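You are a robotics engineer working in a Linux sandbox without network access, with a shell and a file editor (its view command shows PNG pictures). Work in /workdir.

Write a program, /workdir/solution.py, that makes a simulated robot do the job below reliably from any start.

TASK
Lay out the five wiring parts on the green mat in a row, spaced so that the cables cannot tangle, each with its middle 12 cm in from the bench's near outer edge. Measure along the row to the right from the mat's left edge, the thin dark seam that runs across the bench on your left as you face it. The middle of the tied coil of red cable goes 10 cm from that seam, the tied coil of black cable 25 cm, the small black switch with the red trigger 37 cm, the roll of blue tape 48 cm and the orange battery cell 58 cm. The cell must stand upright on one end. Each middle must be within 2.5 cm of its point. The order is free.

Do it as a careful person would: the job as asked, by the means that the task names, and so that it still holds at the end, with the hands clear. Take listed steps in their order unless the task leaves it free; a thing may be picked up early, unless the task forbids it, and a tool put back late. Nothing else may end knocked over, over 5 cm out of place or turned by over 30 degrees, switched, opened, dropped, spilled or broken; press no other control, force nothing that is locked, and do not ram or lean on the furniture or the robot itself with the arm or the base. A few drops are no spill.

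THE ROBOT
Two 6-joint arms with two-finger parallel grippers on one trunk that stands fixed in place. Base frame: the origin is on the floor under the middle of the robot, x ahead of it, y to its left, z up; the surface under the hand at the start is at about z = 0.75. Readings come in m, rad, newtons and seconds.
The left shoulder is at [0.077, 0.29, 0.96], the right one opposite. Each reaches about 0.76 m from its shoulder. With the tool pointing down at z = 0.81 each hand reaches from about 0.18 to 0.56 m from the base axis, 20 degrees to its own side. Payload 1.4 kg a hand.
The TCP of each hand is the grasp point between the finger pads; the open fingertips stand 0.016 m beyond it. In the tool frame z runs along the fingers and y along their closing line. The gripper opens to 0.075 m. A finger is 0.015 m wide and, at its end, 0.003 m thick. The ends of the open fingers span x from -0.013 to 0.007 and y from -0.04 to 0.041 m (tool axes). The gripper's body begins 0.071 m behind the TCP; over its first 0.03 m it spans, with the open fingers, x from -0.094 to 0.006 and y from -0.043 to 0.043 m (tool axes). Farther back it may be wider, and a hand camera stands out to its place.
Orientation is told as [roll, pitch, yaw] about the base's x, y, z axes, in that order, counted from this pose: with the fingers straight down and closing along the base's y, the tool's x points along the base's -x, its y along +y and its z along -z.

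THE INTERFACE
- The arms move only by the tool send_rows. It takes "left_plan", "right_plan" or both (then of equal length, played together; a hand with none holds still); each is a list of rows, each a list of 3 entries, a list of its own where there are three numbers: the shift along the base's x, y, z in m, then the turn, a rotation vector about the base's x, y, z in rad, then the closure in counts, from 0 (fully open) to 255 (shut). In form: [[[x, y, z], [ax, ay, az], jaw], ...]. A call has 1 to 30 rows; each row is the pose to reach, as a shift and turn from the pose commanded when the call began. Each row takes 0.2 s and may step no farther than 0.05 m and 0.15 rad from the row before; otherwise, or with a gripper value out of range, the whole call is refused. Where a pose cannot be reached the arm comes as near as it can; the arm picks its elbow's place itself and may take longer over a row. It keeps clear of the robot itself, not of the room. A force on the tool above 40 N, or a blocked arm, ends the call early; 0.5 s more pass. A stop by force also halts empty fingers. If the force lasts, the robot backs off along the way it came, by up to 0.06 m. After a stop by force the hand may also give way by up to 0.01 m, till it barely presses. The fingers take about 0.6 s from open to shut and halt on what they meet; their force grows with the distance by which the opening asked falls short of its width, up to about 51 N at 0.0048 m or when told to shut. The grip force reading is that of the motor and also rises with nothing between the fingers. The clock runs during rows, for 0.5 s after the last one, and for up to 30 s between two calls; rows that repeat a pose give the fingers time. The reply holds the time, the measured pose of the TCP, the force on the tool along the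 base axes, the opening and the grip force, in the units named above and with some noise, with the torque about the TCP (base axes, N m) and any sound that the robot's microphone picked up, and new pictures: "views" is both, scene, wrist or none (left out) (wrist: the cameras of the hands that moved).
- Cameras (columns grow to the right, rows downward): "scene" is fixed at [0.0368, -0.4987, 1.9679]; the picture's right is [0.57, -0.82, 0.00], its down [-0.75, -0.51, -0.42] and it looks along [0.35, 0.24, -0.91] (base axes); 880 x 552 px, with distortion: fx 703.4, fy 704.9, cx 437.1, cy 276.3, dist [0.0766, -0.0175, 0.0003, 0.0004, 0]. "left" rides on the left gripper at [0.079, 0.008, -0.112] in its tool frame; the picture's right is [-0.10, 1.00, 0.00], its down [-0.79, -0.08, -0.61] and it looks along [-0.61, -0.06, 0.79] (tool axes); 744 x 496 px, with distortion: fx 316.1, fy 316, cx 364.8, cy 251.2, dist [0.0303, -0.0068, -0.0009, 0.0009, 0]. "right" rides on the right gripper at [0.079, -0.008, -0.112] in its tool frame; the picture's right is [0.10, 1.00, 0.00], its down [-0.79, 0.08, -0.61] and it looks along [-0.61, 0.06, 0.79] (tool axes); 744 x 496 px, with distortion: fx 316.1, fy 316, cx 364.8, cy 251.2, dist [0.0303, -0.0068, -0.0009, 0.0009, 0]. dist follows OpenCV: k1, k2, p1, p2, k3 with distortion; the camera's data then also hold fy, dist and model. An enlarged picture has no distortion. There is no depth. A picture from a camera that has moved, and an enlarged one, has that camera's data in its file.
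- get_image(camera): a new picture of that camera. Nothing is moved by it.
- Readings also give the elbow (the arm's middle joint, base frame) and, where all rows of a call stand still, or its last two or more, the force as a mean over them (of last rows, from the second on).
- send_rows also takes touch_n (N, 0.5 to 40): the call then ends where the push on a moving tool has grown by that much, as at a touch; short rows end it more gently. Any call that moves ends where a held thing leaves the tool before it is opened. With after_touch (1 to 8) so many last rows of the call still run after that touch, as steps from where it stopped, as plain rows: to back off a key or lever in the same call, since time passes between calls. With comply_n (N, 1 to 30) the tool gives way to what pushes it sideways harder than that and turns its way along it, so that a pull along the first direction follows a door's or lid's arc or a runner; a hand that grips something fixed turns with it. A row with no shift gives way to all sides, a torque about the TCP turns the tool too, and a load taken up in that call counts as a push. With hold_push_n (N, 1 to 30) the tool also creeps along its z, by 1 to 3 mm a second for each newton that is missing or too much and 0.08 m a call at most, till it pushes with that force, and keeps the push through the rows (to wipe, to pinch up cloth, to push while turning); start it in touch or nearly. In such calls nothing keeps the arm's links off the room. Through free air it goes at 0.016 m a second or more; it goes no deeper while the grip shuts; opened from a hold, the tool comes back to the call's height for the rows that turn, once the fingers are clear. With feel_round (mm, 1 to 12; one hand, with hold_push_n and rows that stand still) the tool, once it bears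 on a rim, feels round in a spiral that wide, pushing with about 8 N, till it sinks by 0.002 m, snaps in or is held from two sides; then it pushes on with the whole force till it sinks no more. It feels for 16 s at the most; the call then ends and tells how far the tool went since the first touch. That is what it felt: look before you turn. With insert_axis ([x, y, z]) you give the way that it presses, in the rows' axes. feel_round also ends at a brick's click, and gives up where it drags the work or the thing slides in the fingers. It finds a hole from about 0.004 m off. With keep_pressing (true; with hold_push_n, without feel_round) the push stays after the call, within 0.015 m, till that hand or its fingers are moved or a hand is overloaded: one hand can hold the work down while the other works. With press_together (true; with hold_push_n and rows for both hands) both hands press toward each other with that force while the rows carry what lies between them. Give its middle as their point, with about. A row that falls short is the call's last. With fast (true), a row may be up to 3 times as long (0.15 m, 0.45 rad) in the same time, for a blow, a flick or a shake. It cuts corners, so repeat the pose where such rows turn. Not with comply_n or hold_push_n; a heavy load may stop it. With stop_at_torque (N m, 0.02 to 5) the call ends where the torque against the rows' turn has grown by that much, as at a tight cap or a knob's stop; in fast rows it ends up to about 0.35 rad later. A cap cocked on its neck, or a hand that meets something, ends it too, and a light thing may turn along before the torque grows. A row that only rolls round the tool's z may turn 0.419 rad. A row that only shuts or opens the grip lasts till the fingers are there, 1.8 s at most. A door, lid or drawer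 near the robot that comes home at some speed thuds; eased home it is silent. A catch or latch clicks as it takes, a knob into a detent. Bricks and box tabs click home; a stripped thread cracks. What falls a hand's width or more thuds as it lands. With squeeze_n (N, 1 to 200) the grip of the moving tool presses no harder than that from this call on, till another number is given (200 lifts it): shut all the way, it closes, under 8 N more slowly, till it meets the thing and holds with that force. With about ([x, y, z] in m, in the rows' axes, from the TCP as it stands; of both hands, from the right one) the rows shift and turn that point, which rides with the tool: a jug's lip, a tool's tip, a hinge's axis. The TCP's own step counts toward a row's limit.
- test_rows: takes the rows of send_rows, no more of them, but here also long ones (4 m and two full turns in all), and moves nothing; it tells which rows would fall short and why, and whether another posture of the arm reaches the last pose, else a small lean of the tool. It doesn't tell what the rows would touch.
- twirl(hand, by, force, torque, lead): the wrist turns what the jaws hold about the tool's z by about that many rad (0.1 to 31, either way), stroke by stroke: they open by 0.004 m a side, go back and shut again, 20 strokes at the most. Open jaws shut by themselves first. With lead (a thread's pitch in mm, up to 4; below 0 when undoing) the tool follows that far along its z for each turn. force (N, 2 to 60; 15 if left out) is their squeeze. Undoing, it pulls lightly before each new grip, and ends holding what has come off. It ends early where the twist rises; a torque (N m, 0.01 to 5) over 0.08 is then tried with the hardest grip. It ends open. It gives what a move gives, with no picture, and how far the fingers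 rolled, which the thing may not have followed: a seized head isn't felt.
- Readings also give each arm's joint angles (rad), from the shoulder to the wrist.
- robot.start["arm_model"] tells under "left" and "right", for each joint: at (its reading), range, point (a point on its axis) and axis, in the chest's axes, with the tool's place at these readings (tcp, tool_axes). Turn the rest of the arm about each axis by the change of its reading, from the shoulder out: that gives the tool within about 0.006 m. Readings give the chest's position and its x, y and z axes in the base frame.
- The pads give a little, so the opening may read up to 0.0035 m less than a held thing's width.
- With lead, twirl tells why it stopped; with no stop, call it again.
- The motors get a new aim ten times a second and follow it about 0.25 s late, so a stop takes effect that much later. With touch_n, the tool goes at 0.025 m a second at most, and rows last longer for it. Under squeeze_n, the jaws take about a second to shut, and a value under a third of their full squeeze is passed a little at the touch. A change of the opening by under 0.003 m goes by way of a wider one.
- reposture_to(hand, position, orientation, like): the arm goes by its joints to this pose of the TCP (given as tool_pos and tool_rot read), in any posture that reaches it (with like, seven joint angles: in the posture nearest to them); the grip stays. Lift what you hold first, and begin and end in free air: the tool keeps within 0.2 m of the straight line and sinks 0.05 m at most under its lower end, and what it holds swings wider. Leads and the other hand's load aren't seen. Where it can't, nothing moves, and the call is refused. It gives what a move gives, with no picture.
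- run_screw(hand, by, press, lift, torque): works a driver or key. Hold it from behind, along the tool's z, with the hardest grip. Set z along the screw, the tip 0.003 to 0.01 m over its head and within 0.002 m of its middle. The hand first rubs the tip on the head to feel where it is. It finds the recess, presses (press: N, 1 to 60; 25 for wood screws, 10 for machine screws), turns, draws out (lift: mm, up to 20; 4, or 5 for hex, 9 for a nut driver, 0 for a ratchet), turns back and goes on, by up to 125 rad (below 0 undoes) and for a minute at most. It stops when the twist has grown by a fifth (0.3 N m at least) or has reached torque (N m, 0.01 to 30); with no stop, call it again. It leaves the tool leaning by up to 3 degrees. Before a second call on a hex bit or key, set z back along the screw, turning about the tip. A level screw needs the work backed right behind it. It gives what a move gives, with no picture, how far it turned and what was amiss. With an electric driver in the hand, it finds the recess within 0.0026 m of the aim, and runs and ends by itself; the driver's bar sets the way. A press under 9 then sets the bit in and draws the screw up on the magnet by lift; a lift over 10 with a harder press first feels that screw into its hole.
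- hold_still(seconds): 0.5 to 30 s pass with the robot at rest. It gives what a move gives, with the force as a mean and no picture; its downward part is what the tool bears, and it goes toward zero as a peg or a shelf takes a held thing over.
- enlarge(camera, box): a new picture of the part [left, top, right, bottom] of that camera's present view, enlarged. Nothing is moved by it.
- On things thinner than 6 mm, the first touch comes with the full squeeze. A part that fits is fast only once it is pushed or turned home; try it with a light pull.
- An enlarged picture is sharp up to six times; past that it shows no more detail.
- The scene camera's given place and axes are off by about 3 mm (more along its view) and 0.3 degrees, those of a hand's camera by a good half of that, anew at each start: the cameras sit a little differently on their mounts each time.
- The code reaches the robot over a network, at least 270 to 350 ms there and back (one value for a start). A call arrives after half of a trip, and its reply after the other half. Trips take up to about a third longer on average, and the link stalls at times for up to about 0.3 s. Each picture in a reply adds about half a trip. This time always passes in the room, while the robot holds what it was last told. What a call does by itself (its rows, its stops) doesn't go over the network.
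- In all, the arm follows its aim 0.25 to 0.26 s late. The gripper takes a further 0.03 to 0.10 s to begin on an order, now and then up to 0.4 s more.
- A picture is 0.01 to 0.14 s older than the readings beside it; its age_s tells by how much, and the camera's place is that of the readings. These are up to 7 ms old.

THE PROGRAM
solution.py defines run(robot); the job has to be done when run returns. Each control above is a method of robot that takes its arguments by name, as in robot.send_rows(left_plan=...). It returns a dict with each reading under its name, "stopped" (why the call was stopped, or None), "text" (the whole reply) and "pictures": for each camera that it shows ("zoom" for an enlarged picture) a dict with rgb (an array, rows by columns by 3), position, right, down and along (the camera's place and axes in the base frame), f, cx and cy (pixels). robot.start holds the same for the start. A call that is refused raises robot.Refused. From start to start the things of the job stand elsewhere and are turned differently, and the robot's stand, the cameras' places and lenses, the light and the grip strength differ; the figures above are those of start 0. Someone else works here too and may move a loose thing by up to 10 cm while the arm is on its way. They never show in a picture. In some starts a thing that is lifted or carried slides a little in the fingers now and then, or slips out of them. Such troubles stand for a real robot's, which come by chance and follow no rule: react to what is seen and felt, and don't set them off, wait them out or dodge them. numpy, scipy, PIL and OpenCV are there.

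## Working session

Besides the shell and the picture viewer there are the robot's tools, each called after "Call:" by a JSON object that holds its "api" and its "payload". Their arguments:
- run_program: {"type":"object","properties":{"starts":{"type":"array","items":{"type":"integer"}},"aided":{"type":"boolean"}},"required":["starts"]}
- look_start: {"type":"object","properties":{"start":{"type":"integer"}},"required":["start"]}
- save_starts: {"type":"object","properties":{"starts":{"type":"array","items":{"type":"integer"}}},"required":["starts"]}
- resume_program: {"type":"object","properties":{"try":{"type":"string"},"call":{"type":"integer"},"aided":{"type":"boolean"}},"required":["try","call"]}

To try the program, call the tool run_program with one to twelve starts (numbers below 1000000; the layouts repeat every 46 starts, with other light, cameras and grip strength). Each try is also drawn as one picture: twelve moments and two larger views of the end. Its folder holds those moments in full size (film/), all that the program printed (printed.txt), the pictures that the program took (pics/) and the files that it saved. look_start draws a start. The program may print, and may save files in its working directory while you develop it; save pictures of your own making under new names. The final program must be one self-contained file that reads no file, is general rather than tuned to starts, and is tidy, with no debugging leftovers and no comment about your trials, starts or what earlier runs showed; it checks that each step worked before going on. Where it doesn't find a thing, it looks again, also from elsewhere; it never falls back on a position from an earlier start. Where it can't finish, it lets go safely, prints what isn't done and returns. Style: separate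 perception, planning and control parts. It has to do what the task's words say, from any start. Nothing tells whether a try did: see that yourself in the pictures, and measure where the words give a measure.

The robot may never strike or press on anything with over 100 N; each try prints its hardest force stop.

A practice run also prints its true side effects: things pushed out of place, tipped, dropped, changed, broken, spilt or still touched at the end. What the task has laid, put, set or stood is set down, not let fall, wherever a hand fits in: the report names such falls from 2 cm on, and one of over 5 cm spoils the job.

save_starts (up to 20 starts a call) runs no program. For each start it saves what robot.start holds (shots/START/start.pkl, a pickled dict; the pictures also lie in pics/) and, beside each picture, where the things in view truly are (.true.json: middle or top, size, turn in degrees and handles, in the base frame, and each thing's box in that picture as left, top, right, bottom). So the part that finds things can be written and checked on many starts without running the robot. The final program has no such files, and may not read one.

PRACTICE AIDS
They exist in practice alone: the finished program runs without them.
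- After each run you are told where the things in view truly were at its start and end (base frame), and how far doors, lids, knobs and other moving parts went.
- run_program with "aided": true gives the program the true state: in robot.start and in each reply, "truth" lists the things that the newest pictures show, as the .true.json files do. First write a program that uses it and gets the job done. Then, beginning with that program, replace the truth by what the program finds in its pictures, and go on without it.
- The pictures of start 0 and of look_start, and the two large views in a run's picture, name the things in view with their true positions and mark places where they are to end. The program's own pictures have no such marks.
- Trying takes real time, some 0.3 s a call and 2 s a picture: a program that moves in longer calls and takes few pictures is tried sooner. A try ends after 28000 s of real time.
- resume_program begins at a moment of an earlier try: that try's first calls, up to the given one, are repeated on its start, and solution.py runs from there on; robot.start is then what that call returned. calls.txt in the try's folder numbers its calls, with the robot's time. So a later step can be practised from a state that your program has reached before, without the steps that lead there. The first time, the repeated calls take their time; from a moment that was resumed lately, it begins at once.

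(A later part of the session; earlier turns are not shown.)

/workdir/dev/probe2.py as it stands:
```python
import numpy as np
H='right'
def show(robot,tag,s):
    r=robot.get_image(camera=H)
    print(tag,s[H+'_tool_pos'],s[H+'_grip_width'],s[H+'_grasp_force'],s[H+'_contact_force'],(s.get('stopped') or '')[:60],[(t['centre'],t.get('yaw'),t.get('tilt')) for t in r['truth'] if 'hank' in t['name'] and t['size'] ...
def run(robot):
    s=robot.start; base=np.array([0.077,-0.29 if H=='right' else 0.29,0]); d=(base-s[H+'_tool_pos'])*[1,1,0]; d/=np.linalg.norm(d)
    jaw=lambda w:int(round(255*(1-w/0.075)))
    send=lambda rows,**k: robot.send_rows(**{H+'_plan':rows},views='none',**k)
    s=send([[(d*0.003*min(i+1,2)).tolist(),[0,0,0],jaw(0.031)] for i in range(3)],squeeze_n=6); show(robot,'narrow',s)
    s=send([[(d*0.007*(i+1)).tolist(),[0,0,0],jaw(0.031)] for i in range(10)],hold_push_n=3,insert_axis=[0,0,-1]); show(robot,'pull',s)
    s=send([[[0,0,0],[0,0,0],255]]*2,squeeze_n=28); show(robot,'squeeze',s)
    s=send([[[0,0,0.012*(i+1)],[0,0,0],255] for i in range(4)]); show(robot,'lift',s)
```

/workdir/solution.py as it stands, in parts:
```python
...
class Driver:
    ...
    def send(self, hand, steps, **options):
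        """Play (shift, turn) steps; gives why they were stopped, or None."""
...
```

Call:
{"api": "resume_program", "payload": {"try": "031_start30", "call": 128, "aided": true}}

```text
start 30: the program ran to its end; ended at 269 s after 8 calls; force stops 0; side effects: none; picture: runs/044_start30/film.png
truly, at the start (base frame, m): trigger switch middle [0.373, -0.439, 0.76], turned -66.0 degrees; yellow line second back mat top [0.6, -0.216, 0.75], turned 90.0 degrees; lithium cell middle [0.401, -0.224, 0.782], turned 27.0 degrees; tied cable hank middle [0.584, 0.228, 0.765], turned 90.0 degrees; tied cable hank middle [0.678, -0.069, 0.765], turned 90.0 degrees; masking tape middle [0.631, -0.273, 0.76], turned -45.0 degrees; switch trigger middle [0.39, -0.468, 0.76], slid to -0.0 (shut 0.0, open 0.007)
truly, at the end (base frame, m): yellow line second back mat top [0.6, -0.216, 0.75], turned 90.0 degrees; lithium cell middle [0.477, -0.21, 0.782], turned 27.0 degrees; tied cable hank middle [0.477, 0.263, 0.765], turned 78.0 degrees; tied cable hank middle [0.776, -0.046, 0.765], turned 101.0 degrees; masking tape middle [0.473, -0.117, 0.76], turned -47.0 degrees; controller board middle [0.74, 0.171, 0.759], turned 88.0 degrees; controller board middle [0.74, 0.172, 0.777], turned 92.0 degrees; controller board middle [0.74, 0.171, 0.795], turned 95.0 degrees; controller board middle [0.74, 0.256, 0.777], turned 87.0 degrees; controller board middle [0.74, 0.258, 0.759], turned 93.0 degrees; controller board middle [0.8, 0.257, 0.777], turned 91.0 degrees; controller board middle [0.8, 0.258, 0.759], turned 89.0 degrees; housing shell middle [1.02, 0.003, 0.77], turned 88.0 degrees; housing shell middle [1.031, -0.137, 0.77], turned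 88.0 degrees; green harness wire middle [0.485, 0.555, 0.752]; housing shell middle [1.02, -0.278, 0.766], turned -88.0 degrees
truly, parts that move: switch trigger slides from 0 (shut) to 7 (open) mm: -0 at the start, -0 to -0 on the way, -0 at the end
narrow [0.7365, -0.0386, 0.7728] 0.0314 3.6 [6.6, 3.1, 0.1]  [([0.776, -0.046, 0.765], 101.0, 0)]
pull [0.6877, -0.0559, 0.7687] 0.0302 0.1 [10.2, 3.6, -1.3]  [([0.776, -0.046, 0.765], 101.0, 0)]
squeeze [0.6798, -0.0591, 0.7549] 0.0 38.7 [1.2, 0.7, 1.9]  [([0.776, -0.046, 0.765], 101.0, 0)]
lift [0.6577, -0.0673, 0.7585] 0.0 38.3 [2.6, 1.3, -2.9]  [([0.776, -0.046, 0.765], 101.0, 0)]
```

Call:
{"api": "resume_program", "payload": {"try": "031_start30", "call": 113, "aided": true}}

```text
start 30: the program ran to its end; ended at 240 s after 8 calls; force stops 0; side effects: none; picture: runs/045_start30/film.png
truly, at the start (base frame, m): trigger switch middle [0.373, -0.439, 0.76], turned -66.0 degrees; yellow line second back mat top [0.6, -0.216, 0.75], turned 90.0 degrees; lithium cell middle [0.401, -0.224, 0.782], turned 27.0 degrees; tied cable hank middle [0.584, 0.228, 0.765], turned 90.0 degrees; tied cable hank middle [0.678, -0.069, 0.765], turned 90.0 degrees; masking tape middle [0.631, -0.273, 0.76], turned -45.0 degrees; switch trigger middle [0.39, -0.468, 0.76], slid to -0.0 (shut 0.0, open 0.007)
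truly, at the end (base frame, m): trigger switch middle [0.472, 0.0, 0.759], turned -61.0 degrees; yellow line second back mat top [0.6, -0.216, 0.75], turned 90.0 degrees; lithium cell middle [0.477, -0.21, 0.782], turned 27.0 degrees; tied cable hank middle [0.477, 0.263, 0.765], turned 78.0 degrees; tied cable hank middle [0.76, -0.053, 0.765], turned 92.0 degrees; masking tape middle [0.473, -0.117, 0.76], turned -47.0 degrees; switch trigger middle [0.491, -0.028, 0.759], slid to -0.0 (shut 0.0, open 0.007); controller board middle [0.74, 0.171, 0.795], turned 95.0 degrees; controller board middle [0.74, 0.172, 0.777], turned 92.0 degrees; controller board middle [0.74, 0.171, 0.759], turned 88.0 degrees; housing shell middle [1.02, 0.003, 0.77], turned 88.0 degrees; controller board middle [0.74, 0.256, 0.777], turned 87.0 degrees; controller board middle [0.74, 0.258, 0.759], turned 93.0 degrees; housing shell middle [1.031, -0.137, 0.77], turned 88.0 degrees; controller board middle [0.8, 0.257, 0.777], turned 91.0 degrees; controller board middle [0.8, 0.258, 0.759], turned 89.0 degrees
truly, parts that move: switch trigger slides from 0 (shut) to 7 (open) mm: -0 at the start, -0 to -0 on the way, -0 at the end
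narrow [0.715, -0.0531, 0.7732] 0.0318 5.3 [5.2, 1.0, 2.6]  [([0.75, -0.057, 0.766], 92.0, 1)]
pull [0.7111, -0.0542, 0.7814] 0.0366 0.1 [-10.4, -3.6, 2.8] stopped in row 4 (right hand): the held thing left the tool; [([0.748, -0.054, 0.765], 98.0, 0)]
squeeze [0.711, -0.0523, 0.7835] 0.0 3.5 [-0.5, 0.8, 1.1]  [([0.76, -0.053, 0.765], 92.0, 0)]
lift [0.7068, -0.0544, 0.8121] 0.0 3.6 [11.6, 3.3, -3.6]  [([0.76, -0.053, 0.765], 92.0, 0)]
```

```bash
cd /workdir; cp dev/sol_v1.py solution.py
```

```text
(no output)
```

```bash
cd /workdir; python3 - <<'EOF'
s=open('dev/probe2.py').read()
i=s.index("    s=send([[(d*0.003")
open('solution.py','w').write(s[:i]+'''    show(robot,'begin',s)
    s=send([[(d*0.008*(i+1)).tolist(),[0,0,0],255] for i in range(9)]); show(robot,'pull',s)
    s=send([[[0,0,0.012*(i+1)],[0,0,0],255] for i in range(4)]); show(robot,'lift',s)
''')
EOF
```

```text
(no output)
```

Call:
{"api": "resume_program", "payload": {"try": "031_start30", "call": 114, "aided": true}}

```text
start 30: the program ran to its end; ended at 238 s after 5 calls; force stops 0; side effects: hank is still touched; picture: runs/046_start30/film.png
truly, at the start (base frame, m): trigger switch middle [0.373, -0.439, 0.76], turned -66.0 degrees; yellow line second back mat top [0.6, -0.216, 0.75], turned 90.0 degrees; lithium cell middle [0.401, -0.224, 0.782], turned 27.0 degrees; tied cable hank middle [0.584, 0.228, 0.765], turned 90.0 degrees; tied cable hank middle [0.678, -0.069, 0.765], turned 90.0 degrees; masking tape middle [0.631, -0.273, 0.76], turned -45.0 degrees; switch trigger middle [0.39, -0.468, 0.76], slid to -0.0 (shut 0.0, open 0.007)
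truly, at the end (base frame, m): trigger switch middle [0.472, 0.0, 0.759], turned -61.0 degrees; yellow line second back mat top [0.6, -0.216, 0.75], turned 90.0 degrees; lithium cell middle [0.477, -0.21, 0.782], turned 27.0 degrees; tied cable hank middle [0.477, 0.263, 0.765], turned 78.0 degrees; tied cable hank middle [0.675, -0.081, 0.782], turned 99.0 degrees; masking tape middle [0.473, -0.117, 0.76], turned -47.0 degrees; switch trigger middle [0.491, -0.028, 0.759], slid to -0.0 (shut 0.0, open 0.007); controller board middle [0.74, 0.171, 0.795], turned 95.0 degrees; controller board middle [0.74, 0.172, 0.777], turned 92.0 degrees; controller board middle [0.74, 0.171, 0.759], turned 88.0 degrees; controller board middle [0.74, 0.256, 0.777], turned 87.0 degrees; controller board middle [0.74, 0.258, 0.759], turned 93.0 degrees; controller board middle [0.8, 0.257, 0.777], turned 91.0 degrees; controller board middle [0.8, 0.258, 0.759], turned 89.0 degrees; housing shell middle [1.02, 0.003, 0.77], turned 88.0 degrees; green harness wire middle [0.485, 0.555, 0.752]
truly, parts that move: switch trigger slides from 0 (shut) to 7 (open) mm: -0 at the start, -0 to -0 on the way, -0 at the end
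begin [0.7161, -0.0529, 0.7735] 0.0308 24.3 [-2.2, 0.1, 4.5]  [([0.751, -0.056, 0.765], 93.0, 1)]
pull [0.6636, -0.0697, 0.78] 0.0181 26.4 [10.8, 4.1, -2.6]  [([0.7, -0.071, 0.784], 98.0, 44)]
lift [0.6392, -0.08, 0.7845] 0.018 26.0 [3.6, 1.4, -3.1]  [([0.675, -0.081, 0.782], 99.0, 36)]
```

```bash
cd /workdir; cp dev/sol_v1.py solution.py; grep -h -A5 -E "^DESCEND True \[(1|2)[0-9]\." runs/028_start{7,191,154,16,17,61}/note.txt | grep -v "^DESC" | cut -c1-130
```

```text
   send l 2 d [0. 0. 0.] err [2.4 0.4 3. ] deg 1.0 at [0.726 0.048 0.77 ] F [0.4, -0.4, 5.1] w 0.0268 24.2 squeeze_n 
   send l 4 d [-0.  0. 25.] err [ -4.4   0.1 -19.6] deg 0.9 at [0.722 0.048 0.776] F [5.9, -2.0, -0.2] w 0.0218 25.6  
   send l 3 d [ 4. -0. 20.] err [ -6.6   3.3 -17.2] deg 2.7 at [0.719 0.052 0.779] F [6.8, -1.8, -2.1] w 0.0192 28.0  
   send l 3 d [ 7. -4. 17.] err [ -5.4   2.8 -12.1] deg 2.1 at [0.721 0.051 0.783] F [-8.3, 3.5, -0.2] w 0.0192 26.5  
   send l 1 d [ 5. -3. 13.] err [-0.7  1.6 -7. ] deg 0.7 at [0.726 0.05  0.789] F [-9.3, 3.6, -1.5] w 0.0192 27.1  
--
   send l 2 d [0. 0. 0.] err [ 0.6 -0.6 -0.6] deg 0.2 at [0.727 0.044 0.769] F [-11.0, 3.0, 6.3] w 0.0304 28.8 squeeze_n 
   send l 4 d [-0.  0. 25.] err [ -1.4  -1.1 -15.8] deg 0.3 at [0.726 0.044 0.779] F [6.6, -2.4, 0.0] w 0.0208 27.6  
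   send l 3 d [ 1.  0. 16.] err [ -3.7   1.  -14.1] deg 1.1 at [0.724 0.046 0.781] F [4.0, -0.7, -1.8] w 0.0198 29.0  
   send l 1 d [ 3. -2. 13.] err [ -7.4   2.4 -12.3] deg 2.9 at [0.72  0.047 0.782] F [6.5, -2.0, -4.6] w 0.0195 28.7  
   send l 3 d [ 8. -3. 13.] err [-2.3  3.9 -4.3] deg 1.7 at [0.725 0.047 0.791] F [-4.2, 0.9, -1.0] w 0.0195 28.0  
--
   send l 2 d [0. 0. 0.] err [ 2.6 -1.2  1.3] deg 1.0 at [0.753 0.125 0.774] F [0.8, 0.4, 4.1] w 0.0285 24.4 squeeze_n 
   send l 4 d [-0.  0. 25.] err [ -2.    1.  -17.1] deg 0.0 at [0.751 0.125 0.781] F [11.8, -2.6, -3.2] w 0.0209 24.8  
   send l 3 d [ 2. -0. 18.] err [ -5.6   0.5 -15.8] deg 2.0 at [0.747 0.126 0.782] F [1.3, -1.4, -1.0] w 0.0194 25.1  
   send l 3 d [ 6. -1. 16.] err [ -7.2   1.1 -15.5] deg 2.7 at [0.746 0.126 0.784] F [-1.9, 0.1, -1.3] w 0.0194 23.8  
   send l 3 d [ 7. -1. 15.] err [-1.9  1.9 -3.4] deg 1.2 at [0.751 0.127 0.796] F [6.2, -2.3, -2.8] w 0.0194 24.5  
--
   send l 2 d [0. 0. 0.] err [ 4.2 -2.2  4.9] deg 1.3 at [0.74  0.121 0.778] F [-10.5, 2.8, 6.4] w 0.0244 24.3 squeeze_n 
   send l 4 d [-0.  0. 25.] err [ -4.1   0.9 -20.5] deg 0.7 at [0.736 0.122 0.782] F [11.4, -3.0, -2.6] w 0.0207 25.3  
   send l 3 d [ 4. -1. 22.] err [ -8.2   1.7 -20. ] deg 2.7 at [0.732 0.122 0.782] F [4.4, -2.0, -1.7] w 0.0193 24.1  
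   send l 3 d [ 9. -1. 21.] err [ -7.8   3.1 -16.8] deg 2.8 at [0.733 0.124 0.787] F [9.3, -3.4, -4.2] w 0.0193 24.1  
   send l 3 d [ 8. -3. 16.] err [1.  0.1 1.8] deg 0.3 at [0.742 0.121 0.805] F [16.3, -4.0, -4.8] w 0.0193 24.1  
--
   send r 2 d [0. 0. 0.] err [ 5.1 -0.6  4. ] deg 1.8 at [ 0.743 -0.222  0.774] F [11.4, 2.1, 3.0] w 0.016 27.6 squeeze_n 
   send r 4 d [-0. -0. 25.] err [ -4.4   0.  -22.3] deg 1.1 at [ 0.739 -0.222  0.777] F [8.0, 0.2, -0.3] w 0.014 24.3  
   send r 3 d [ 4.  1. 22.] err [-10.5  -2.6 -20.4] deg 3.2 at [ 0.732 -0.223  0.778] F [14.3, 2.3, -3.7] w 0.014 23.9  
   send r 3 d [11.  2. 21.] err [-5.3 -0.1 -2.9] deg 1.9 at [ 0.738 -0.222  0.797] F [5.1, 0.5, -2.3] w 0.014 24.0  
   send r 12 d [-312.   46.   -1.] err [ 3.4 -0.7  5.2] deg 0.8 at [ 0.431 -0.18   0.803] F [3.2, 1.2, -1.5] w 0.0128 27.8  
--
   send l 2 d [0. 0. 0.] err [0.5 0.  1.6] deg 0.4 at [0.687 0.046 0.77 ] F [-2.7, 1.8, 6.3] w 0.0281 25.7 squeeze_n 
   send l 4 d [-0.  0. 25.] err [ -3.8  -0.5 -19.6] deg 1.2 at [0.683 0.047 0.775] F [-8.5, 3.9, 2.8] w 0.0226 24.3  
   send l 3 d [ 4. -0. 20.] err [ -7.3   2.  -17.6] deg 1.7 at [0.68  0.048 0.777] F [0.3, 0.7, -0.8] w 0.0197 24.8  
   send l 3 d [ 7. -2. 18.] err [ -6.8   4.3 -13.6] deg 2.6 at [0.68  0.05  0.781] F [-2.4, 0.6, -1.9] w 0.0197 25.0  
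   send l 3 d [ 7. -4. 14.] err [-1.7  1.9 -6.9] deg 1.0 at [0.686 0.048 0.789] F [-9.2, 2.8, -1.8] w 0.0197 25.4  
```

```bash
cd /workdir; md5sum solution.py dev/sol_v1.py; wc -l dev/*.py; ls
```

```text
76537e79ce2eca24ba498c2d02966ee3  solution.py
76537e79ce2eca24ba498c2d02966ee3  dev/sol_v1.py
    12 dev/chk.py
    96 dev/control.py
    48 dev/dbg.py
    16 dev/e1.py
    25 dev/e11.py
    10 dev/e12.py
    21 dev/e13.py
    17 dev/e2.py
    21 dev/e3.py
     2 dev/e3r.py
     6 dev/e4.py
     4 dev/ed.py
   120 dev/estimation.py
    17 dev/fake.py
    27 dev/geo.py
   235 dev/head.py
   261 dev/job.py
    48 dev/kin.py
   126 dev/kinematics.py
     9 dev/meas.py
    39 dev/mot.py
   217 dev/moves.py
   108 dev/per.py
   335 dev/perception.py
    18 dev/pl.py
    12 dev/pl2.py
    16 dev/pl3.py
    15 dev/pl4.py
   146 dev/planning.py
     6 dev/probe.py
    13 dev/probe2.py
    14 dev/res.py
     7 dev/rp.py
    14 dev/seg.py
    10 dev/sheet.py
  1734 dev/sol_v1.py
    13 dev/t1.py
    44 dev/t10.py
    21 dev/t11.py
    61 dev/t12.py
    12 dev/t13.py
     9 dev/t14.py
    44 dev/t15.py
    20 dev/t16.py
    12 dev/t17.py
     7 dev/t18.py
     6 dev/t19.py
    16 dev/t2.py
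    15 dev/t20.py
    13 dev/t21.py
     9 dev/t22.py
    18 dev/t23.py
    20 dev/t24.py
     7 dev/t25.py
    23 dev/t26.py
     9 dev/t27.py
     7 dev/t28.py
     8 dev/t29.py
    11 dev/t3.py
     8 dev/t30.py
    25 dev/t31.py
    21 dev/t32.py
    12 dev/t33.py
    14 dev/t34.py
    12 dev/t4.py
    14 dev/t5.py
    20 dev/t6.py
    20 dev/t7.py
    29 dev/t8.py
    23 dev/t9.py
    13 dev/tab.py
   198 dev/world.py
  4639 total
dev
n.sh
pics
runs
shots
solution.py
start0
```

```bash
cd /workdir/dev; cat job.py
```

```text
# ----------------------------------------------------------------------------
# The job
# ----------------------------------------------------------------------------

# Survey views as (x, y, tilt, roll, swing, distance). Varied wrist postures bring out the joints' errors.
SURVEY = {
    "left": [(0.5, 0.55, 0.15, 0, 0, 0.38), (0.5, 0.52, 0.3, -0.7, 0, 0.33), (0.45, 0.15, 0.1, 1.3, 0, 0.33),
             (0.62, 0.08, 0.65, 0, 0, 0.36), (0.42, 0.0, 0.1, 0, 0, 0.36), (0.45, 0.1, 0.2, -1.3, 0.3, 0.33)],
    "right": [(0.42, -0.28, 0.1, 0, 0, 0.36), (0.45, -0.15, 0.1, -1.3, 0, 0.33), (0.62, -0.08, 0.65, 0, 0, 0.36),
              (0.42, 0.0, 0.1, 0, 0, 0.36), (0.45, -0.15, 0.2, 1.3, -0.3, 0.33)]}
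SECOND_SURVEY = {
    "left": [(0.45, 0.45, 0.0, 0.5, 0, 0.3), (0.55, 0.65, 0.3, 0, 0, 0.32), (0.6, 0.45, 0.5, 0, 0, 0.3),
             (0.55, 0.22, 0.3, 0.4, 0, 0.3), (0.7, 0.05, 0.8, 0, 0, 0.36), (0.33, 0.12, 0, -0.4, 0, 0.3)],
    "right": [(0.35, -0.42, 0, 0.4, 0, 0.3), (0.55, -0.35, 0.3, 0, 0, 0.3), (0.7, -0.15, 0.8, 0, 0, 0.36),
              (0.52, -0.08, 0.3, -0.4, 0, 0.3), (0.33, -0.12, 0, 0.4, 0, 0.3)]}
NEAREST_EDGE = 0.24
SQUEEZE = 28
MOST_MOVES = 30
# A part is given up at this effort; a move counts one, a failed move two.
MOST_EFFORT = 15


class Job:
    """Surveys the bench, then moves one part after another, checking each step."""

    def __init__(self, robot):
        self.world = World(robot.start)
        self.driver = Driver(robot, self.world)
        self.views = [(robot.start, hand) for hand in HANDS]
        self.parked = set()
        self.effort = dict.fromkeys(PARTS, 0)
        self.placings = dict.fromkeys(PARTS, 0)

    def room(self):
        return Room(self.world, self.world.layout())

    def go(self, hand, pose):
        """Bring the open hand to a pose, with the other one out of the way; tells whether it got there."""
        for other in set(HANDS) - {hand}:
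            self.park(other)
        self.parked.discard(hand)
        return self.travel(hand, pose)

    def travel(self, hand, pose):
        """If something stops the arm, it draws back from there and doesn't go on."""
        gap, way = self.room().travel(hand, self.driver.pose(hand), pose)
        if gap < 0:
            return False
        self.driver.openings[hand] = FULL_OPENING
        if not self.driver.follow(hand, way):
            return True
        self.driver.follow(hand, [shifted(self.driver.pose(hand), [-0.06, 0, 0.01])], 0.02)
        return False

    def park(self, hand):
        side = 1 if hand == "left" else -1
        aside = make_pose([0.2, side * 0.5, 1.0], tool_axes(side * 0.8, 0.0, 0.0))
        if hand not in self.parked and self.travel(hand, aside):
            self.parked.add(hand)

    def withdraw(self, hand):
        """Take the fingers straight up from between the parts, then open them and go where the camera sees well."""
        pose = self.driver.pose(hand)
        hover = self.room().hover(hand, pose)
        above = shifted(pose, (hover[2, 3] - pose[2, 3]) * UP if np.allclose(hover[:2], pose[:2]) else ABOVE * UP)
        self.driver.follow(hand, [above], 0.015)
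        self.driver.settle(hand, above, 0.01, 0.008)
        self.driver.openings[hand] = FULL_OPENING
        self.driver.follow(hand, [hover, hover], 0.02)

    def look(self, camera):
        return self.world.update(*self.driver.snap(camera))

    def survey(self):
        """Calibrate and find the bench and the parts, with a second round of views if need be."""
        self.world.calibration["bench"][0] = NEAREST_EDGE
        for stations in (SURVEY, SECOND_SURVEY):
            for hand in HANDS:
                for x, y, *wish in stations[hand]:
                    pose = self.room().look_pose(hand, np.array([x, y, MAT_Z]), *wish)
                    if pose is not None and self.go(hand, pose):
                        self.views.append(self.driver.snap(hand))
            self.park(HANDS[-1])
            self.views.append(self.driver.snap("scene"))
            self.world.survey(self.views)
            if self.world.bench_found and len(self.world.rests) == len(PARTS):
                break
        return self.world.bench_found

    def hands_by_distance(self, place):
        """The hands, the nearer first; one that is at work already counts as nearer."""
        return sorted(HANDS, key=lambda hand: np.linalg.norm(place[:2] - self.world.arms[hand].base[:2]) +
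                      0.12 * (hand in self.parked))

    def look_at(self, hand, place, *wish):
        pose = self.room().look_pose(hand, place, *wish)
        return self.look(hand) if pose is not None and self.go(hand, pose) else set()

    def find(self, part):
        """Look for a part where it should be, from several sides, and then all over the mat."""
        if part in self.world.rests:
            place = self.world.pose_of(part)[:3, 3]
            first, second = self.hands_by_distance(place)
            for hand, *wish in ((first, 0.15, 0, 0, 0.27), (first, 0.4, 0.6, 0, 0.34), (second, 0.4, 0, 0, 0.34)):
                if part in self.look_at(hand, place, *wish):
                    return True
            self.world.rests.pop(part, None)
        for hand in HANDS:
            for x, y, *wish in SECOND_SURVEY[hand]:
                if part in self.look_at(hand, np.array([x, y, MAT_Z]), *wish):
                    return True
        return False

    def tell_cell_ends(self):
        """Look along a fallen cell till one of its ends shows, so that it can be stood the right way up."""
        for rank, tilt in ((0, 0.45), (0, 0.75), (1, 0.6)):
            rest = self.world.rests.get(CELL)
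            if rest is None or not rest.lying or rest.ends_told:
                return
            place = self.world.pose_of(CELL)[:3, 3]
            hand = self.hands_by_distance(place)[rank]
            swing = wrap(rest.yaw - heading_of(place - self.world.arms[hand].base), np.pi)
            self.look_at(hand, place, tilt, 0, swing, 0.22)

    def approach(self, move):
        """Hover over the grasp and look; gives the move as planned from that last look, if it is still of use."""
        to_point = np.linalg.norm(move.outcome[:3, 3] - self.world.point_of(move.part)) < 0.001
        looked_aside = False
        for _ in range(4):
            if not self.go(move.hand, self.room().hover(move.hand, move.entry)):
                return None
            if move.part not in self.look(move.hand) and not looked_aside:
                looked_aside = True
                move = self.find(move.part) and replan(self.room(), move, to_point)
                if not move:
                    return None
                continue
            if to_point and move.part not in self.waiting():
                return None
            before, move = move, replan(self.room(), move, to_point)
            if move is None:
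                return None
            shift, turn = pose_step(before.grasp, move.grasp)
            if np.linalg.norm(shift) < 0.02 and np.linalg.norm(turn) < 0.45:
                return move
        return None

    def descend(self, move):
        """Lower the fingers to the grasp; tells whether they got there without meeting anything."""
        driver, hand = self.driver, move.hand
        driver.openings[hand] = LEANING_OPENING if move.leaning else move.part.opening
        above = shifted(move.entry, ABOVE * UP)
        if driver.follow(hand, [above], 0.012) or driver.settle(hand, above, 0.003, 0.008):
            return False
        return driver.lower(hand, move.entry) < 0.007 and (not move.leaning or self.straddle(move))

    def straddle(self, move):
        """Slide the lower fingertip up to the ring's wall, narrow the fingers, and press them down around it."""
        driver, hand, part = self.driver, move.hand, move.part
        opening = part.grip_width / np.linalg.norm(move.grasp[:2, 1]) + 0.012
        astride = widened(move.grasp, part, opening, -NUDGE)
        if (driver.follow(hand, [at_height(astride, driver.pose(hand)[2, 3])], 0.008) or driver.grip(hand, opening)
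                or driver.follow(hand, [at_height(driver.pose(hand), astride[2, 3])], 0.008)):
            return False
        driver.press_down(hand, 6, rows=12)
        return driver.pose(hand)[2, 3] < astride[2, 3] + 0.005

    def holds(self, move):
        return -0.008 < self.driver.width(move.hand) - move.part.grip_width < 0.016

    def carry(self, move):
        """Grip, lift, carry and set down; tells whether the part stayed in the fingers."""
        driver, hand = self.driver, move.hand
        driver.grip(hand, 0.0, squeeze_n=SQUEEZE)
        if not self.holds(move):
            return False
        offset = move.offset(driver.pose(hand))
        way, release = move.way @ offset, move.release @ offset
        lifted = at_height(driver.pose(hand), way[0, 2, 3])
        legs = (lambda: driver.follow(hand, [lifted], 0.012), lambda: driver.settle(hand, lifted, 0.02, 0.005),
                lambda: driver.follow(hand, way, 0.02 if move.part.topples else 0.03),
                lambda: driver.settle(hand, way[-1], 0.004, 0.01))
        for leg in legs:
            if leg() or not self.holds(move):
                self.world.expect(move.part, driver.pose(hand) @ np.linalg.inv(move.release) @ move.outcome)
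                if self.holds(move):
                    self.set_down(hand, release[2, 3])
                return False
        self.set_down(hand, release[2, 3])
        self.world.expect(move.part, move.outcome)
        return True

    def set_down(self, hand, height):
        """Lower the hand till what it holds bears on the mat; height is where that should happen."""
        self.driver.follow(hand, [at_height(self.driver.pose(hand), height)], 0.008, touch_n=16)
        self.driver.press_down(hand, 2, rows=7)

    def perform(self, planned):
        """Carry out one move and look at what came of it."""
        part = planned.part
        move = self.approach(planned)
        done = False
        if move:
            done = self.descend(move) and self.carry(move)
            self.driver.grip(move.hand, part.opening)
            self.withdraw(move.hand)
            if part not in self.look(move.hand):
                self.find(part)
        self.effort[part] += 1 if done else 2
        self.placings[part] += done

    def waiting(self):
        """The parts that are not yet near enough to their points; each placing makes this more lenient."""
        return [part for part in PARTS if self.world.miss(part) > min(0.011 + 0.002 * self.placings[part], 0.018)]

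    def inspect(self):
        """Look at every part once more, and at the bench with both hands away."""
        shown = set()
        for part in sorted(self.world.rests, key=lambda part: part.from_seam, reverse="left" in self.parked):
            if part not in shown and part in self.world.rests:
                place = self.world.pose_of(part)[:3, 3]
                shown |= self.look_at(self.hands_by_distance(place)[0], place, 0.1, 0, 0, 0.3)
                if part not in shown:
                    self.find(part)
        for hand in HANDS:
            self.park(hand)
        self.look("scene")

    def lay_out(self):
        inspected = False
        for _ in range(MOST_MOVES):
            self.tell_cell_ends()
            waiting = [part for part in self.waiting() if part in self.world.rests and self.effort[part] < MOST_EFFORT]
            move = choose_move(self.room(), waiting, self.effort) if waiting else None
            if move:
                self.perform(move)
                inspected = False
            elif inspected:
                return
            else:
                for part in set(PARTS) - set(self.world.rests):
                    self.find(part)
                self.inspect()
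                inspected = True

    def finish(self):
        """Take both hands away and say how things stand."""
        for hand in HANDS:
            self.park(hand)
        if not self.world.bench_found:
            print("Not done: the bench's edge and the place of the seam were not found.")
            return
        undone = [part.name for part in PARTS if self.world.miss(part) > 0.022]
        print(f"Not done: {', '.join(undone)}." if undone else "All five parts are at their points.")


def run(robot):
    job = Job(robot)
    if job.survey():
        job.lay_out()
    job.finish()
```

```bash
cd /workdir/dev; cat moves.py control.py
```

```text
@dataclass
class Move:
    """One hand's plan to bring a part elsewhere: tool poses for taking, carrying and leaving it."""
    part: Part
    hand: str
    leaning: bool
    entry: np.ndarray
    grasp: np.ndarray
    way: np.ndarray
    release: np.ndarray
    outcome: np.ndarray
    cost: float

    def offset(self, pose):
        """How a hand that has gripped at a pose is off the planned grasp; closing fingers centre the part."""
        closing = unit(self.grasp[:3, 1] * [1, 1, 0])
        return np.linalg.inv(self.grasp) @ shifted(pose, closing * (closing @ (self.grasp - pose)[:3, 3]))


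def crowding(gap):
    """The cost of having little room; endless where there is none."""
    return np.where(gap > 0.002, np.maximum(0.02 / np.maximum(gap, 0.002) - 1, 0), np.inf)


def straining(reach):
    """The cost of being near the arm's limits; endless beyond them."""
    return np.where(reach > 0, (1 - reach) ** 2, np.inf)


def grip_places(part, pose):
    """Where the pads can meet a part: points, level closing directions and how much less good each is."""
    centre, angles = pose[:3, 3], np.linspace(0, 2 * np.pi, 24, endpoint=False)
    if part.wall:
        points, normals = ellipse(*part.wall, angles)
        costs = 25 * (np.linalg.norm(points, axis=1) - part.wall[1])
        points, normals = transform(pose, points), normals @ pose[:3, :3].T
    elif part.topples and not is_lying(pose):
        normals = ellipse(1, 1, angles[:12])[1]
        points, costs = np.tile(centre + 0.013 * UP, (12, 1)), np.zeros(12)
    else:
        points, normals, costs = (centre + 0.012 * part.topples * pose[:3, 2])[None], pose[None, :3, 1], np.zeros(1)
    return points, normals, costs


def upright_grasps(part, pose):
    """Tool poses that hold a part with the fingers closing level, and their costs."""
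    points, normals, costs = grip_places(part, pose)
    place, flip, tilt = box(range(len(points)), (-90, 90), range(-50, 51, 5 if len(points) == 1 else 10)).T
    place, flip, tilt = place.astype(int), np.radians(flip), np.radians(tilt)
    axes = tool_axes(heading_of(normals[place]) + flip, tilt, 0.0)
    poses = make_pose(points[place] - axes @ PAD, axes)
    lowest = transform(poses, finger_points(0.0))[..., 2].min(-1)
    return shifted(poses, np.maximum(MAT_Z + 0.004 - lowest, 0)[:, None] * UP), costs[place] + 1.5 * tilt ** 2


def leaning_grasps(part, pose):
    """Tool poses that lean across a ring's wall, with the outer fingertip at its foot. These reach farther."""
    points, normals, costs = grip_places(part, pose)
    place, flip, tilt, lean = box(range(len(points)), (-90, 90), (-20, -10, 0, 10, 20), range(20, 51, 2)).T
    place, (flip, tilt, lean) = place.astype(int), np.radians([flip, tilt, lean])
    points, normals = points[place], normals[place]
    axes = rotation(np.cross(UP, normals) * lean[:, None]) @ tool_axes(heading_of(normals) + flip, tilt, 0.0)
    climb_across = part.grip_width * np.tan(lean)
    tip_height = 0.003 + 0.007 * np.abs(np.sin(tilt)) + climb_across / 2
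    tips = points * [1, 1, 0] + (MAT_Z + tip_height[:, None]) * UP
    depth = part.height - 0.003 - climb_across
    costs = costs[place] + 3 * tilt ** 2 + np.where(depth > 0.005, 1.5 + 3 * ramp(depth, 0.02, 0.005), np.inf)
    return make_pose(tips - axes[:, :, 2] * FINGERTIP, axes), costs


def widened(grasps, part, opening, retreat=0.0):
    """Leaning grasps with the fingers open and the lower fingertip where it was, or that far back from the wall."""
    upward = grasps[..., :3, 1] * np.sign(grasps[..., 2:3, 1])
    level = upward * [1, 1, 0]
    held_width = part.grip_width / np.linalg.norm(level, axis=-1, keepdims=True)
    return shifted(grasps, upward * (opening - held_width) / 2 - retreat * unit(level))


def plan_way(room, part, hand, grasp, release):
    """The cheapest way to carry a part, low and around the others if there is room: (cost, tool poses)."""
    held = transform(np.linalg.inv(grasp) @ room.layout[part], part.beads)
    aside = unit(np.cross(UP, release[:3, 3] - grasp[:3, 3]))
    shares = np.linspace(0, 1, 25)
    bow = np.clip(np.minimum(shares, 1 - shares) * 3.5, 0, 1)[:, None]
    options = [(lift_cost + 5 * abs(detour), lift, detour) for lift, lift_cost in LIFTS[part.topples]
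               for detour in (0, -0.04, 0.04, -0.08, 0.08, -0.13, 0.13, -0.19, 0.19)]
    best = (np.inf, None)
    for cost, lift, detour in sorted(options):
        if cost + 0.3 >= best[0]:
            break
        way = shifted(line_of(grasp, release, len(shares)), lift * UP + bow * detour * aside)
        beads = transform(way, held)
        over_bench = transform(room.to_bench, way[:, :3, 3])[:, 0] + 0.1 * (bow[:, 0] < 1)
        if beads[..., 2].min() < MAT_Z + BEAD_RADIUS + 0.008 or over_bench.min() < 0.05:
            continue
        cost += 0.5 * straining(room.reach(hand, way).min() + 0.05)
        if cost < best[0]:
            gaps = np.minimum(room.hand_gap(hand, way, part.grip_width, part), room.gap(beads, BEAD_RADIUS, part))
            cost += crowding(gaps.min() + 0.004 * (gaps.min() > 0.004))
        if cost < best[0]:
            best = (cost, way)
    return best


def turned_at(place, axes=np.eye(3), spread=np.pi):
    """Poses at one place that differ by turns about the vertical, up to spread either way."""
    return make_pose(place, rotation(np.arange(-spread, spread, np.pi / 12)[:, None] * UP) @ axes)


def plan_to_point(room, part, hand, near=None):
    """A carry of a part to its point, or None. A fallen cell is stood on its top end only as a last resort."""
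    pose, outcomes = room.layout[part], turned_at(room.world.point_of(part))
    move = plan_carry(room, part, hand, outcomes, near)
    if move is None and is_lying(pose):
        reversed_pose = pose @ np.diag([1.0, -1, -1, 1])
        move = plan_carry(Room(room.world, {**room.layout, part: reversed_pose}), part, hand, outcomes, near)
        if move:
            move.cost += 15
    return move


def plan_carry(room, part, hand, outcomes, near=None):
    """The best way to pick a part up and set it down in one of these poses, or None; near favours one grasp."""
    moves = [search_carries(room, part, hand, outcomes, near, leaning=False)]
    if part.wall and (moves[0] is None or moves[0].cost > 2.5):
        moves.append(search_carries(room, part, hand, outcomes, near, leaning=True))
    return min(filter(None, moves), key=lambda move: move.cost, default=None)


def search_carries(room, part, hand, outcomes, near, leaning):
    """Go through grasps and outcomes, the most promising first, till no better pair can come."""
    pose, opening = room.layout[part], LEANING_OPENING if leaning else part.opening
    grasps, costs = (leaning_grasps if leaning else upright_grasps)(part, pose)
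    if near is not None:
        costs = costs + 0.25 * np.linalg.norm(grasps[:, :3, :3] - near[:3, :3], axis=(1, 2))
        costs = costs + ramp(np.linalg.norm(grasps[:, :3, 3] - near[:3, 3], axis=1), 0.008, 0.05)
    costs = costs + straining(room.reach(hand, widened(grasps, part, 0.03, -NUDGE / 2) if leaning else grasps))
    grasps, costs = grasps[costs < np.inf], costs[costs < np.inf]
    if not len(grasps):
        return None
    entries = widened(grasps, part, opening, STANDOFF) if leaning else grasps
    releases = outcomes[None] @ np.linalg.inv(pose) @ grasps[:, None]
    turns = np.linalg.norm(releases[..., :3, :3] - grasps[:, None, :3, :3], axis=(2, 3))
    pair_costs = straining(room.reach(hand, releases)) + 0.12 * turns ** 2 + room.row_costs(part, outcomes)
    shortlist = np.argsort(costs + pair_costs.min(1))[:120]
    costs[np.setdiff1d(np.arange(len(costs)), shortlist)] = np.inf
    costs[shortlist] += crowding(room.approach_gap(hand, entries[shortlist], opening, part if leaning else None))
    best = None
    for index in np.argsort(costs + pair_costs.min(1))[:14]:
        totals = costs[index] + pair_costs[index]
        if totals.min() >= (best.cost - 0.3 if best else np.inf):
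            break
        totals = totals + crowding(room.approach_gap(hand, releases[index], part.opening, part))
        for choice in np.argsort(totals)[:3]:
            if totals[choice] >= (best.cost - 0.3 if best else np.inf):
                break
            cost, way = plan_way(room, part, hand, grasps[index], releases[index, choice])
            if totals[choice] + cost < (best.cost if best else np.inf):
                best = Move(part, hand, leaning, entries[index], grasps[index], way, releases[index, choice],
                            outcomes[choice], totals[choice] + cost)
    return best


def plan_aside(room, part, hand, waiting):
    """A move of a part to a free place from which it, or another waiting part, can go to its point; or None."""
    world, start = room.world, room.layout[part][:3, 3]
    grid = box(np.arange(0.06, 0.31, 0.04), np.arange(-0.8, 0.0, 0.04), (start[2] - MAT_Z,))
    places = transform(world.calibration.bench, grid)
    home = world.nearest_base(world.point_of(part))
    costs = 2 * np.linalg.norm(places - start, axis=1)
    costs += 2 * crowding(room.gap(places[:, None], part.radius + 0.01, part))
    for base in (world.arms[hand].base, home):
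        costs += 10 * np.maximum(np.linalg.norm((places - base)[:, :2], axis=1) - 0.45, 0)
    for other in set(PARTS) - {part}:
        apart = np.linalg.norm(places - world.point_of(other), axis=1) - part.radius - other.radius
        costs += 3 * ramp(apart, 0.04, -0.01)
    costs[np.linalg.norm(places - start, axis=1) < 0.05] = np.inf
    for index in np.argsort(costs)[:min(6, np.isfinite(costs).sum())]:
        outcomes = turned_at(places[index])
        if is_lying(room.layout[part]):
            outcomes = turned_at(places[index], part_axes(heading_of(home - places[index]), True), np.pi / 3)
        move = plan_carry(room, part, hand, outcomes)
        if move is None:
            continue
        after = Room(world, {**room.layout, part: move.outcome})
        if any(plan_to_point(after, other, name) for other in waiting for name in HANDS):
            move.cost += costs[index]
            return move
    return None


def choose_move(room, waiting, effort):
    """The next move: a part to its point if that is easy, else what makes that possible; None if there is none."""
    def burden(move):
        return move.cost + 0.7 * effort[move.part] + 0.8 * move.part.topples

    def options(planner, parts):
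        return [move for part in parts for hand in HANDS if (move := planner(part, hand))]

    moves = options(lambda part, hand: plan_to_point(room, part, hand), waiting)
    if not any(move.cost < 7 for move in moves):
        for move in options(lambda part, hand: plan_aside(room, part, hand, waiting), waiting):
            move.cost += 4
            moves.append(move)
    if not moves:
        moves = options(lambda part, hand: plan_aside(room, part, hand, waiting), set(room.layout) - set(waiting))
    return min(moves, key=burden, default=None)


def replan(room, move, to_point):
    """The same kind of move from what is known now, with a like grasp if that still suits; or None."""
    if to_point:
        return plan_to_point(room, move.part, move.hand, move.grasp)
    outcomes = turned_at(move.outcome[:3, 3], move.outcome[:3, :3], np.pi / 6)
    return plan_carry(room, move.part, move.hand, outcomes, move.grasp)


# ----------------------------------------------------------------------------
# Control
# ----------------------------------------------------------------------------


class Driver:
    """Moves the hands to true poses, through the calibration."""

    def __init__(self, robot, world):
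        self.robot, self.world, self.reading = robot, world, robot.start
        self.openings = dict.fromkeys(HANDS, FULL_OPENING)

    def pose(self, hand):
        return self.world.calibration.true_pose(hand, read_joints(self.reading, hand))

    def width(self, hand):
        return self.reading[f"{hand}_grip_width"]

    def send(self, hand, steps, **options):
        """Play (shift, turn) steps; gives why they were stopped, or None."""
        jaw = int(round(255 * (1 - self.openings[hand] / FULL_OPENING)))
        rows = [[shift.tolist(), turn.tolist(), jaw] for shift, turn in steps]
        try:
            self.reading = self.robot.send_rows(**{f"{hand}_plan": rows}, views="none", **options)
        except self.robot.Refused as refusal:
            return f"refused: {refusal}"
        return self.reading["stopped"]

    def follow(self, hand, way, pace=0.04, **options):
        """Go through true poses at pace metres a row, easing in and out; gives why it was stopped, or None."""
        arm = self.world.arms[hand]
        here = arm.forward(read_joints(self.reading, hand))
        way = np.concatenate([here[None], arm.forward(self.world.calibration.joints_for(hand, np.asarray(way))[0])])
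        legs = [pose_step(a, b) for a, b in zip(way, way[1:])]
        times = np.cumsum([0] + [max(np.linalg.norm(shift) / pace, np.linalg.norm(turn) / min(0.13, 5 * pace), 1e-6)
                                 for shift, turn in legs])
        speeds = np.ones(int(np.ceil(times[-1])) + (times[-1] > 1))
        speeds[[0, -1]] = 0.5
        poses = []
        for time in np.cumsum(speeds) / speeds.sum() * times[-1]:
            leg = min(np.searchsorted(times, time), len(legs)) - 1
            share = (time - times[leg]) / (times[leg + 1] - times[leg])
            poses.append(make_pose(way[leg, :3, 3] + share * legs[leg][0],
                                   rotation(share * legs[leg][1]) @ way[leg, :3, :3]))
        for first in range(0, len(poses), 30):
            stopped = self.send(hand, [pose_step(here, pose) for pose in poses[first:first + 30]], **options)
            if stopped:
                return stopped
            here = poses[min(first + 30, len(poses)) - 1]
        return None

    def settle(self, hand, pose, across, upright):
        """Correct, in free air, what the soft joints leave between the hand and a pose, to within these distances."""
        for _ in range(4):
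            shift, turn = pose_step(self.pose(hand), pose)
            height_right = abs(shift[2]) < upright
            if height_right and np.linalg.norm(shift[:2]) < across and np.linalg.norm(turn) < 0.035:
                break
            stopped = self.follow(hand, [shifted(pose, -shift[2] * height_right * UP)], 0.015)
            if stopped:
                return stopped
        return None

    def lower(self, hand, pose):
        """Go gently down to a pose, or till the hand bears on something; gives the height that is left."""
        for _ in range(4):
            shift = pose[:3, 3] - self.pose(hand)[:3, 3]
            sink = -shift[2] if shift[2] < -0.0025 else 0.0
            if not sink and np.linalg.norm(shift[:2]) < 0.0025:
                break
            stopped = self.follow(hand, [shifted(pose, (-shift[2] - sink) * UP)], 0.008, touch_n=16)
            if sink and self.pose(hand)[2, 3] - pose[2, 3] > sink - 0.001:
                if not stopped:
                    self.send(hand, [(sink * UP, np.zeros(3))])
                break
        return self.pose(hand)[2, 3] - pose[2, 3]

    def press_down(self, hand, force, rows):
        """Sink, for the time of so many rows, till the tool or what it holds bears on something with this force."""
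        return self.send(hand, [(np.zeros(3), np.zeros(3))] * rows, hold_push_n=force, insert_axis=[0, 0, -1])

    def grip(self, hand, opening, **options):
        self.openings[hand] = opening
        return self.send(hand, [(np.zeros(3), np.zeros(3))] * 2, **options)

    def snap(self, camera):
        """A (reading, camera) pair with a new picture; it is taken again if the hand has moved since the reading."""
        for _ in range(3):
            reading = {**self.reading, **self.robot.get_image(camera=camera)}
            shift, turn = pose_step(read_camera(self.robot.start, camera), read_camera(reading, camera))
            if np.linalg.norm(shift) < 0.0035 and np.linalg.norm(turn) < 0.012:
                break
            self.reading = self.robot.hold_still(seconds=1.0)
        return reading, camera
```

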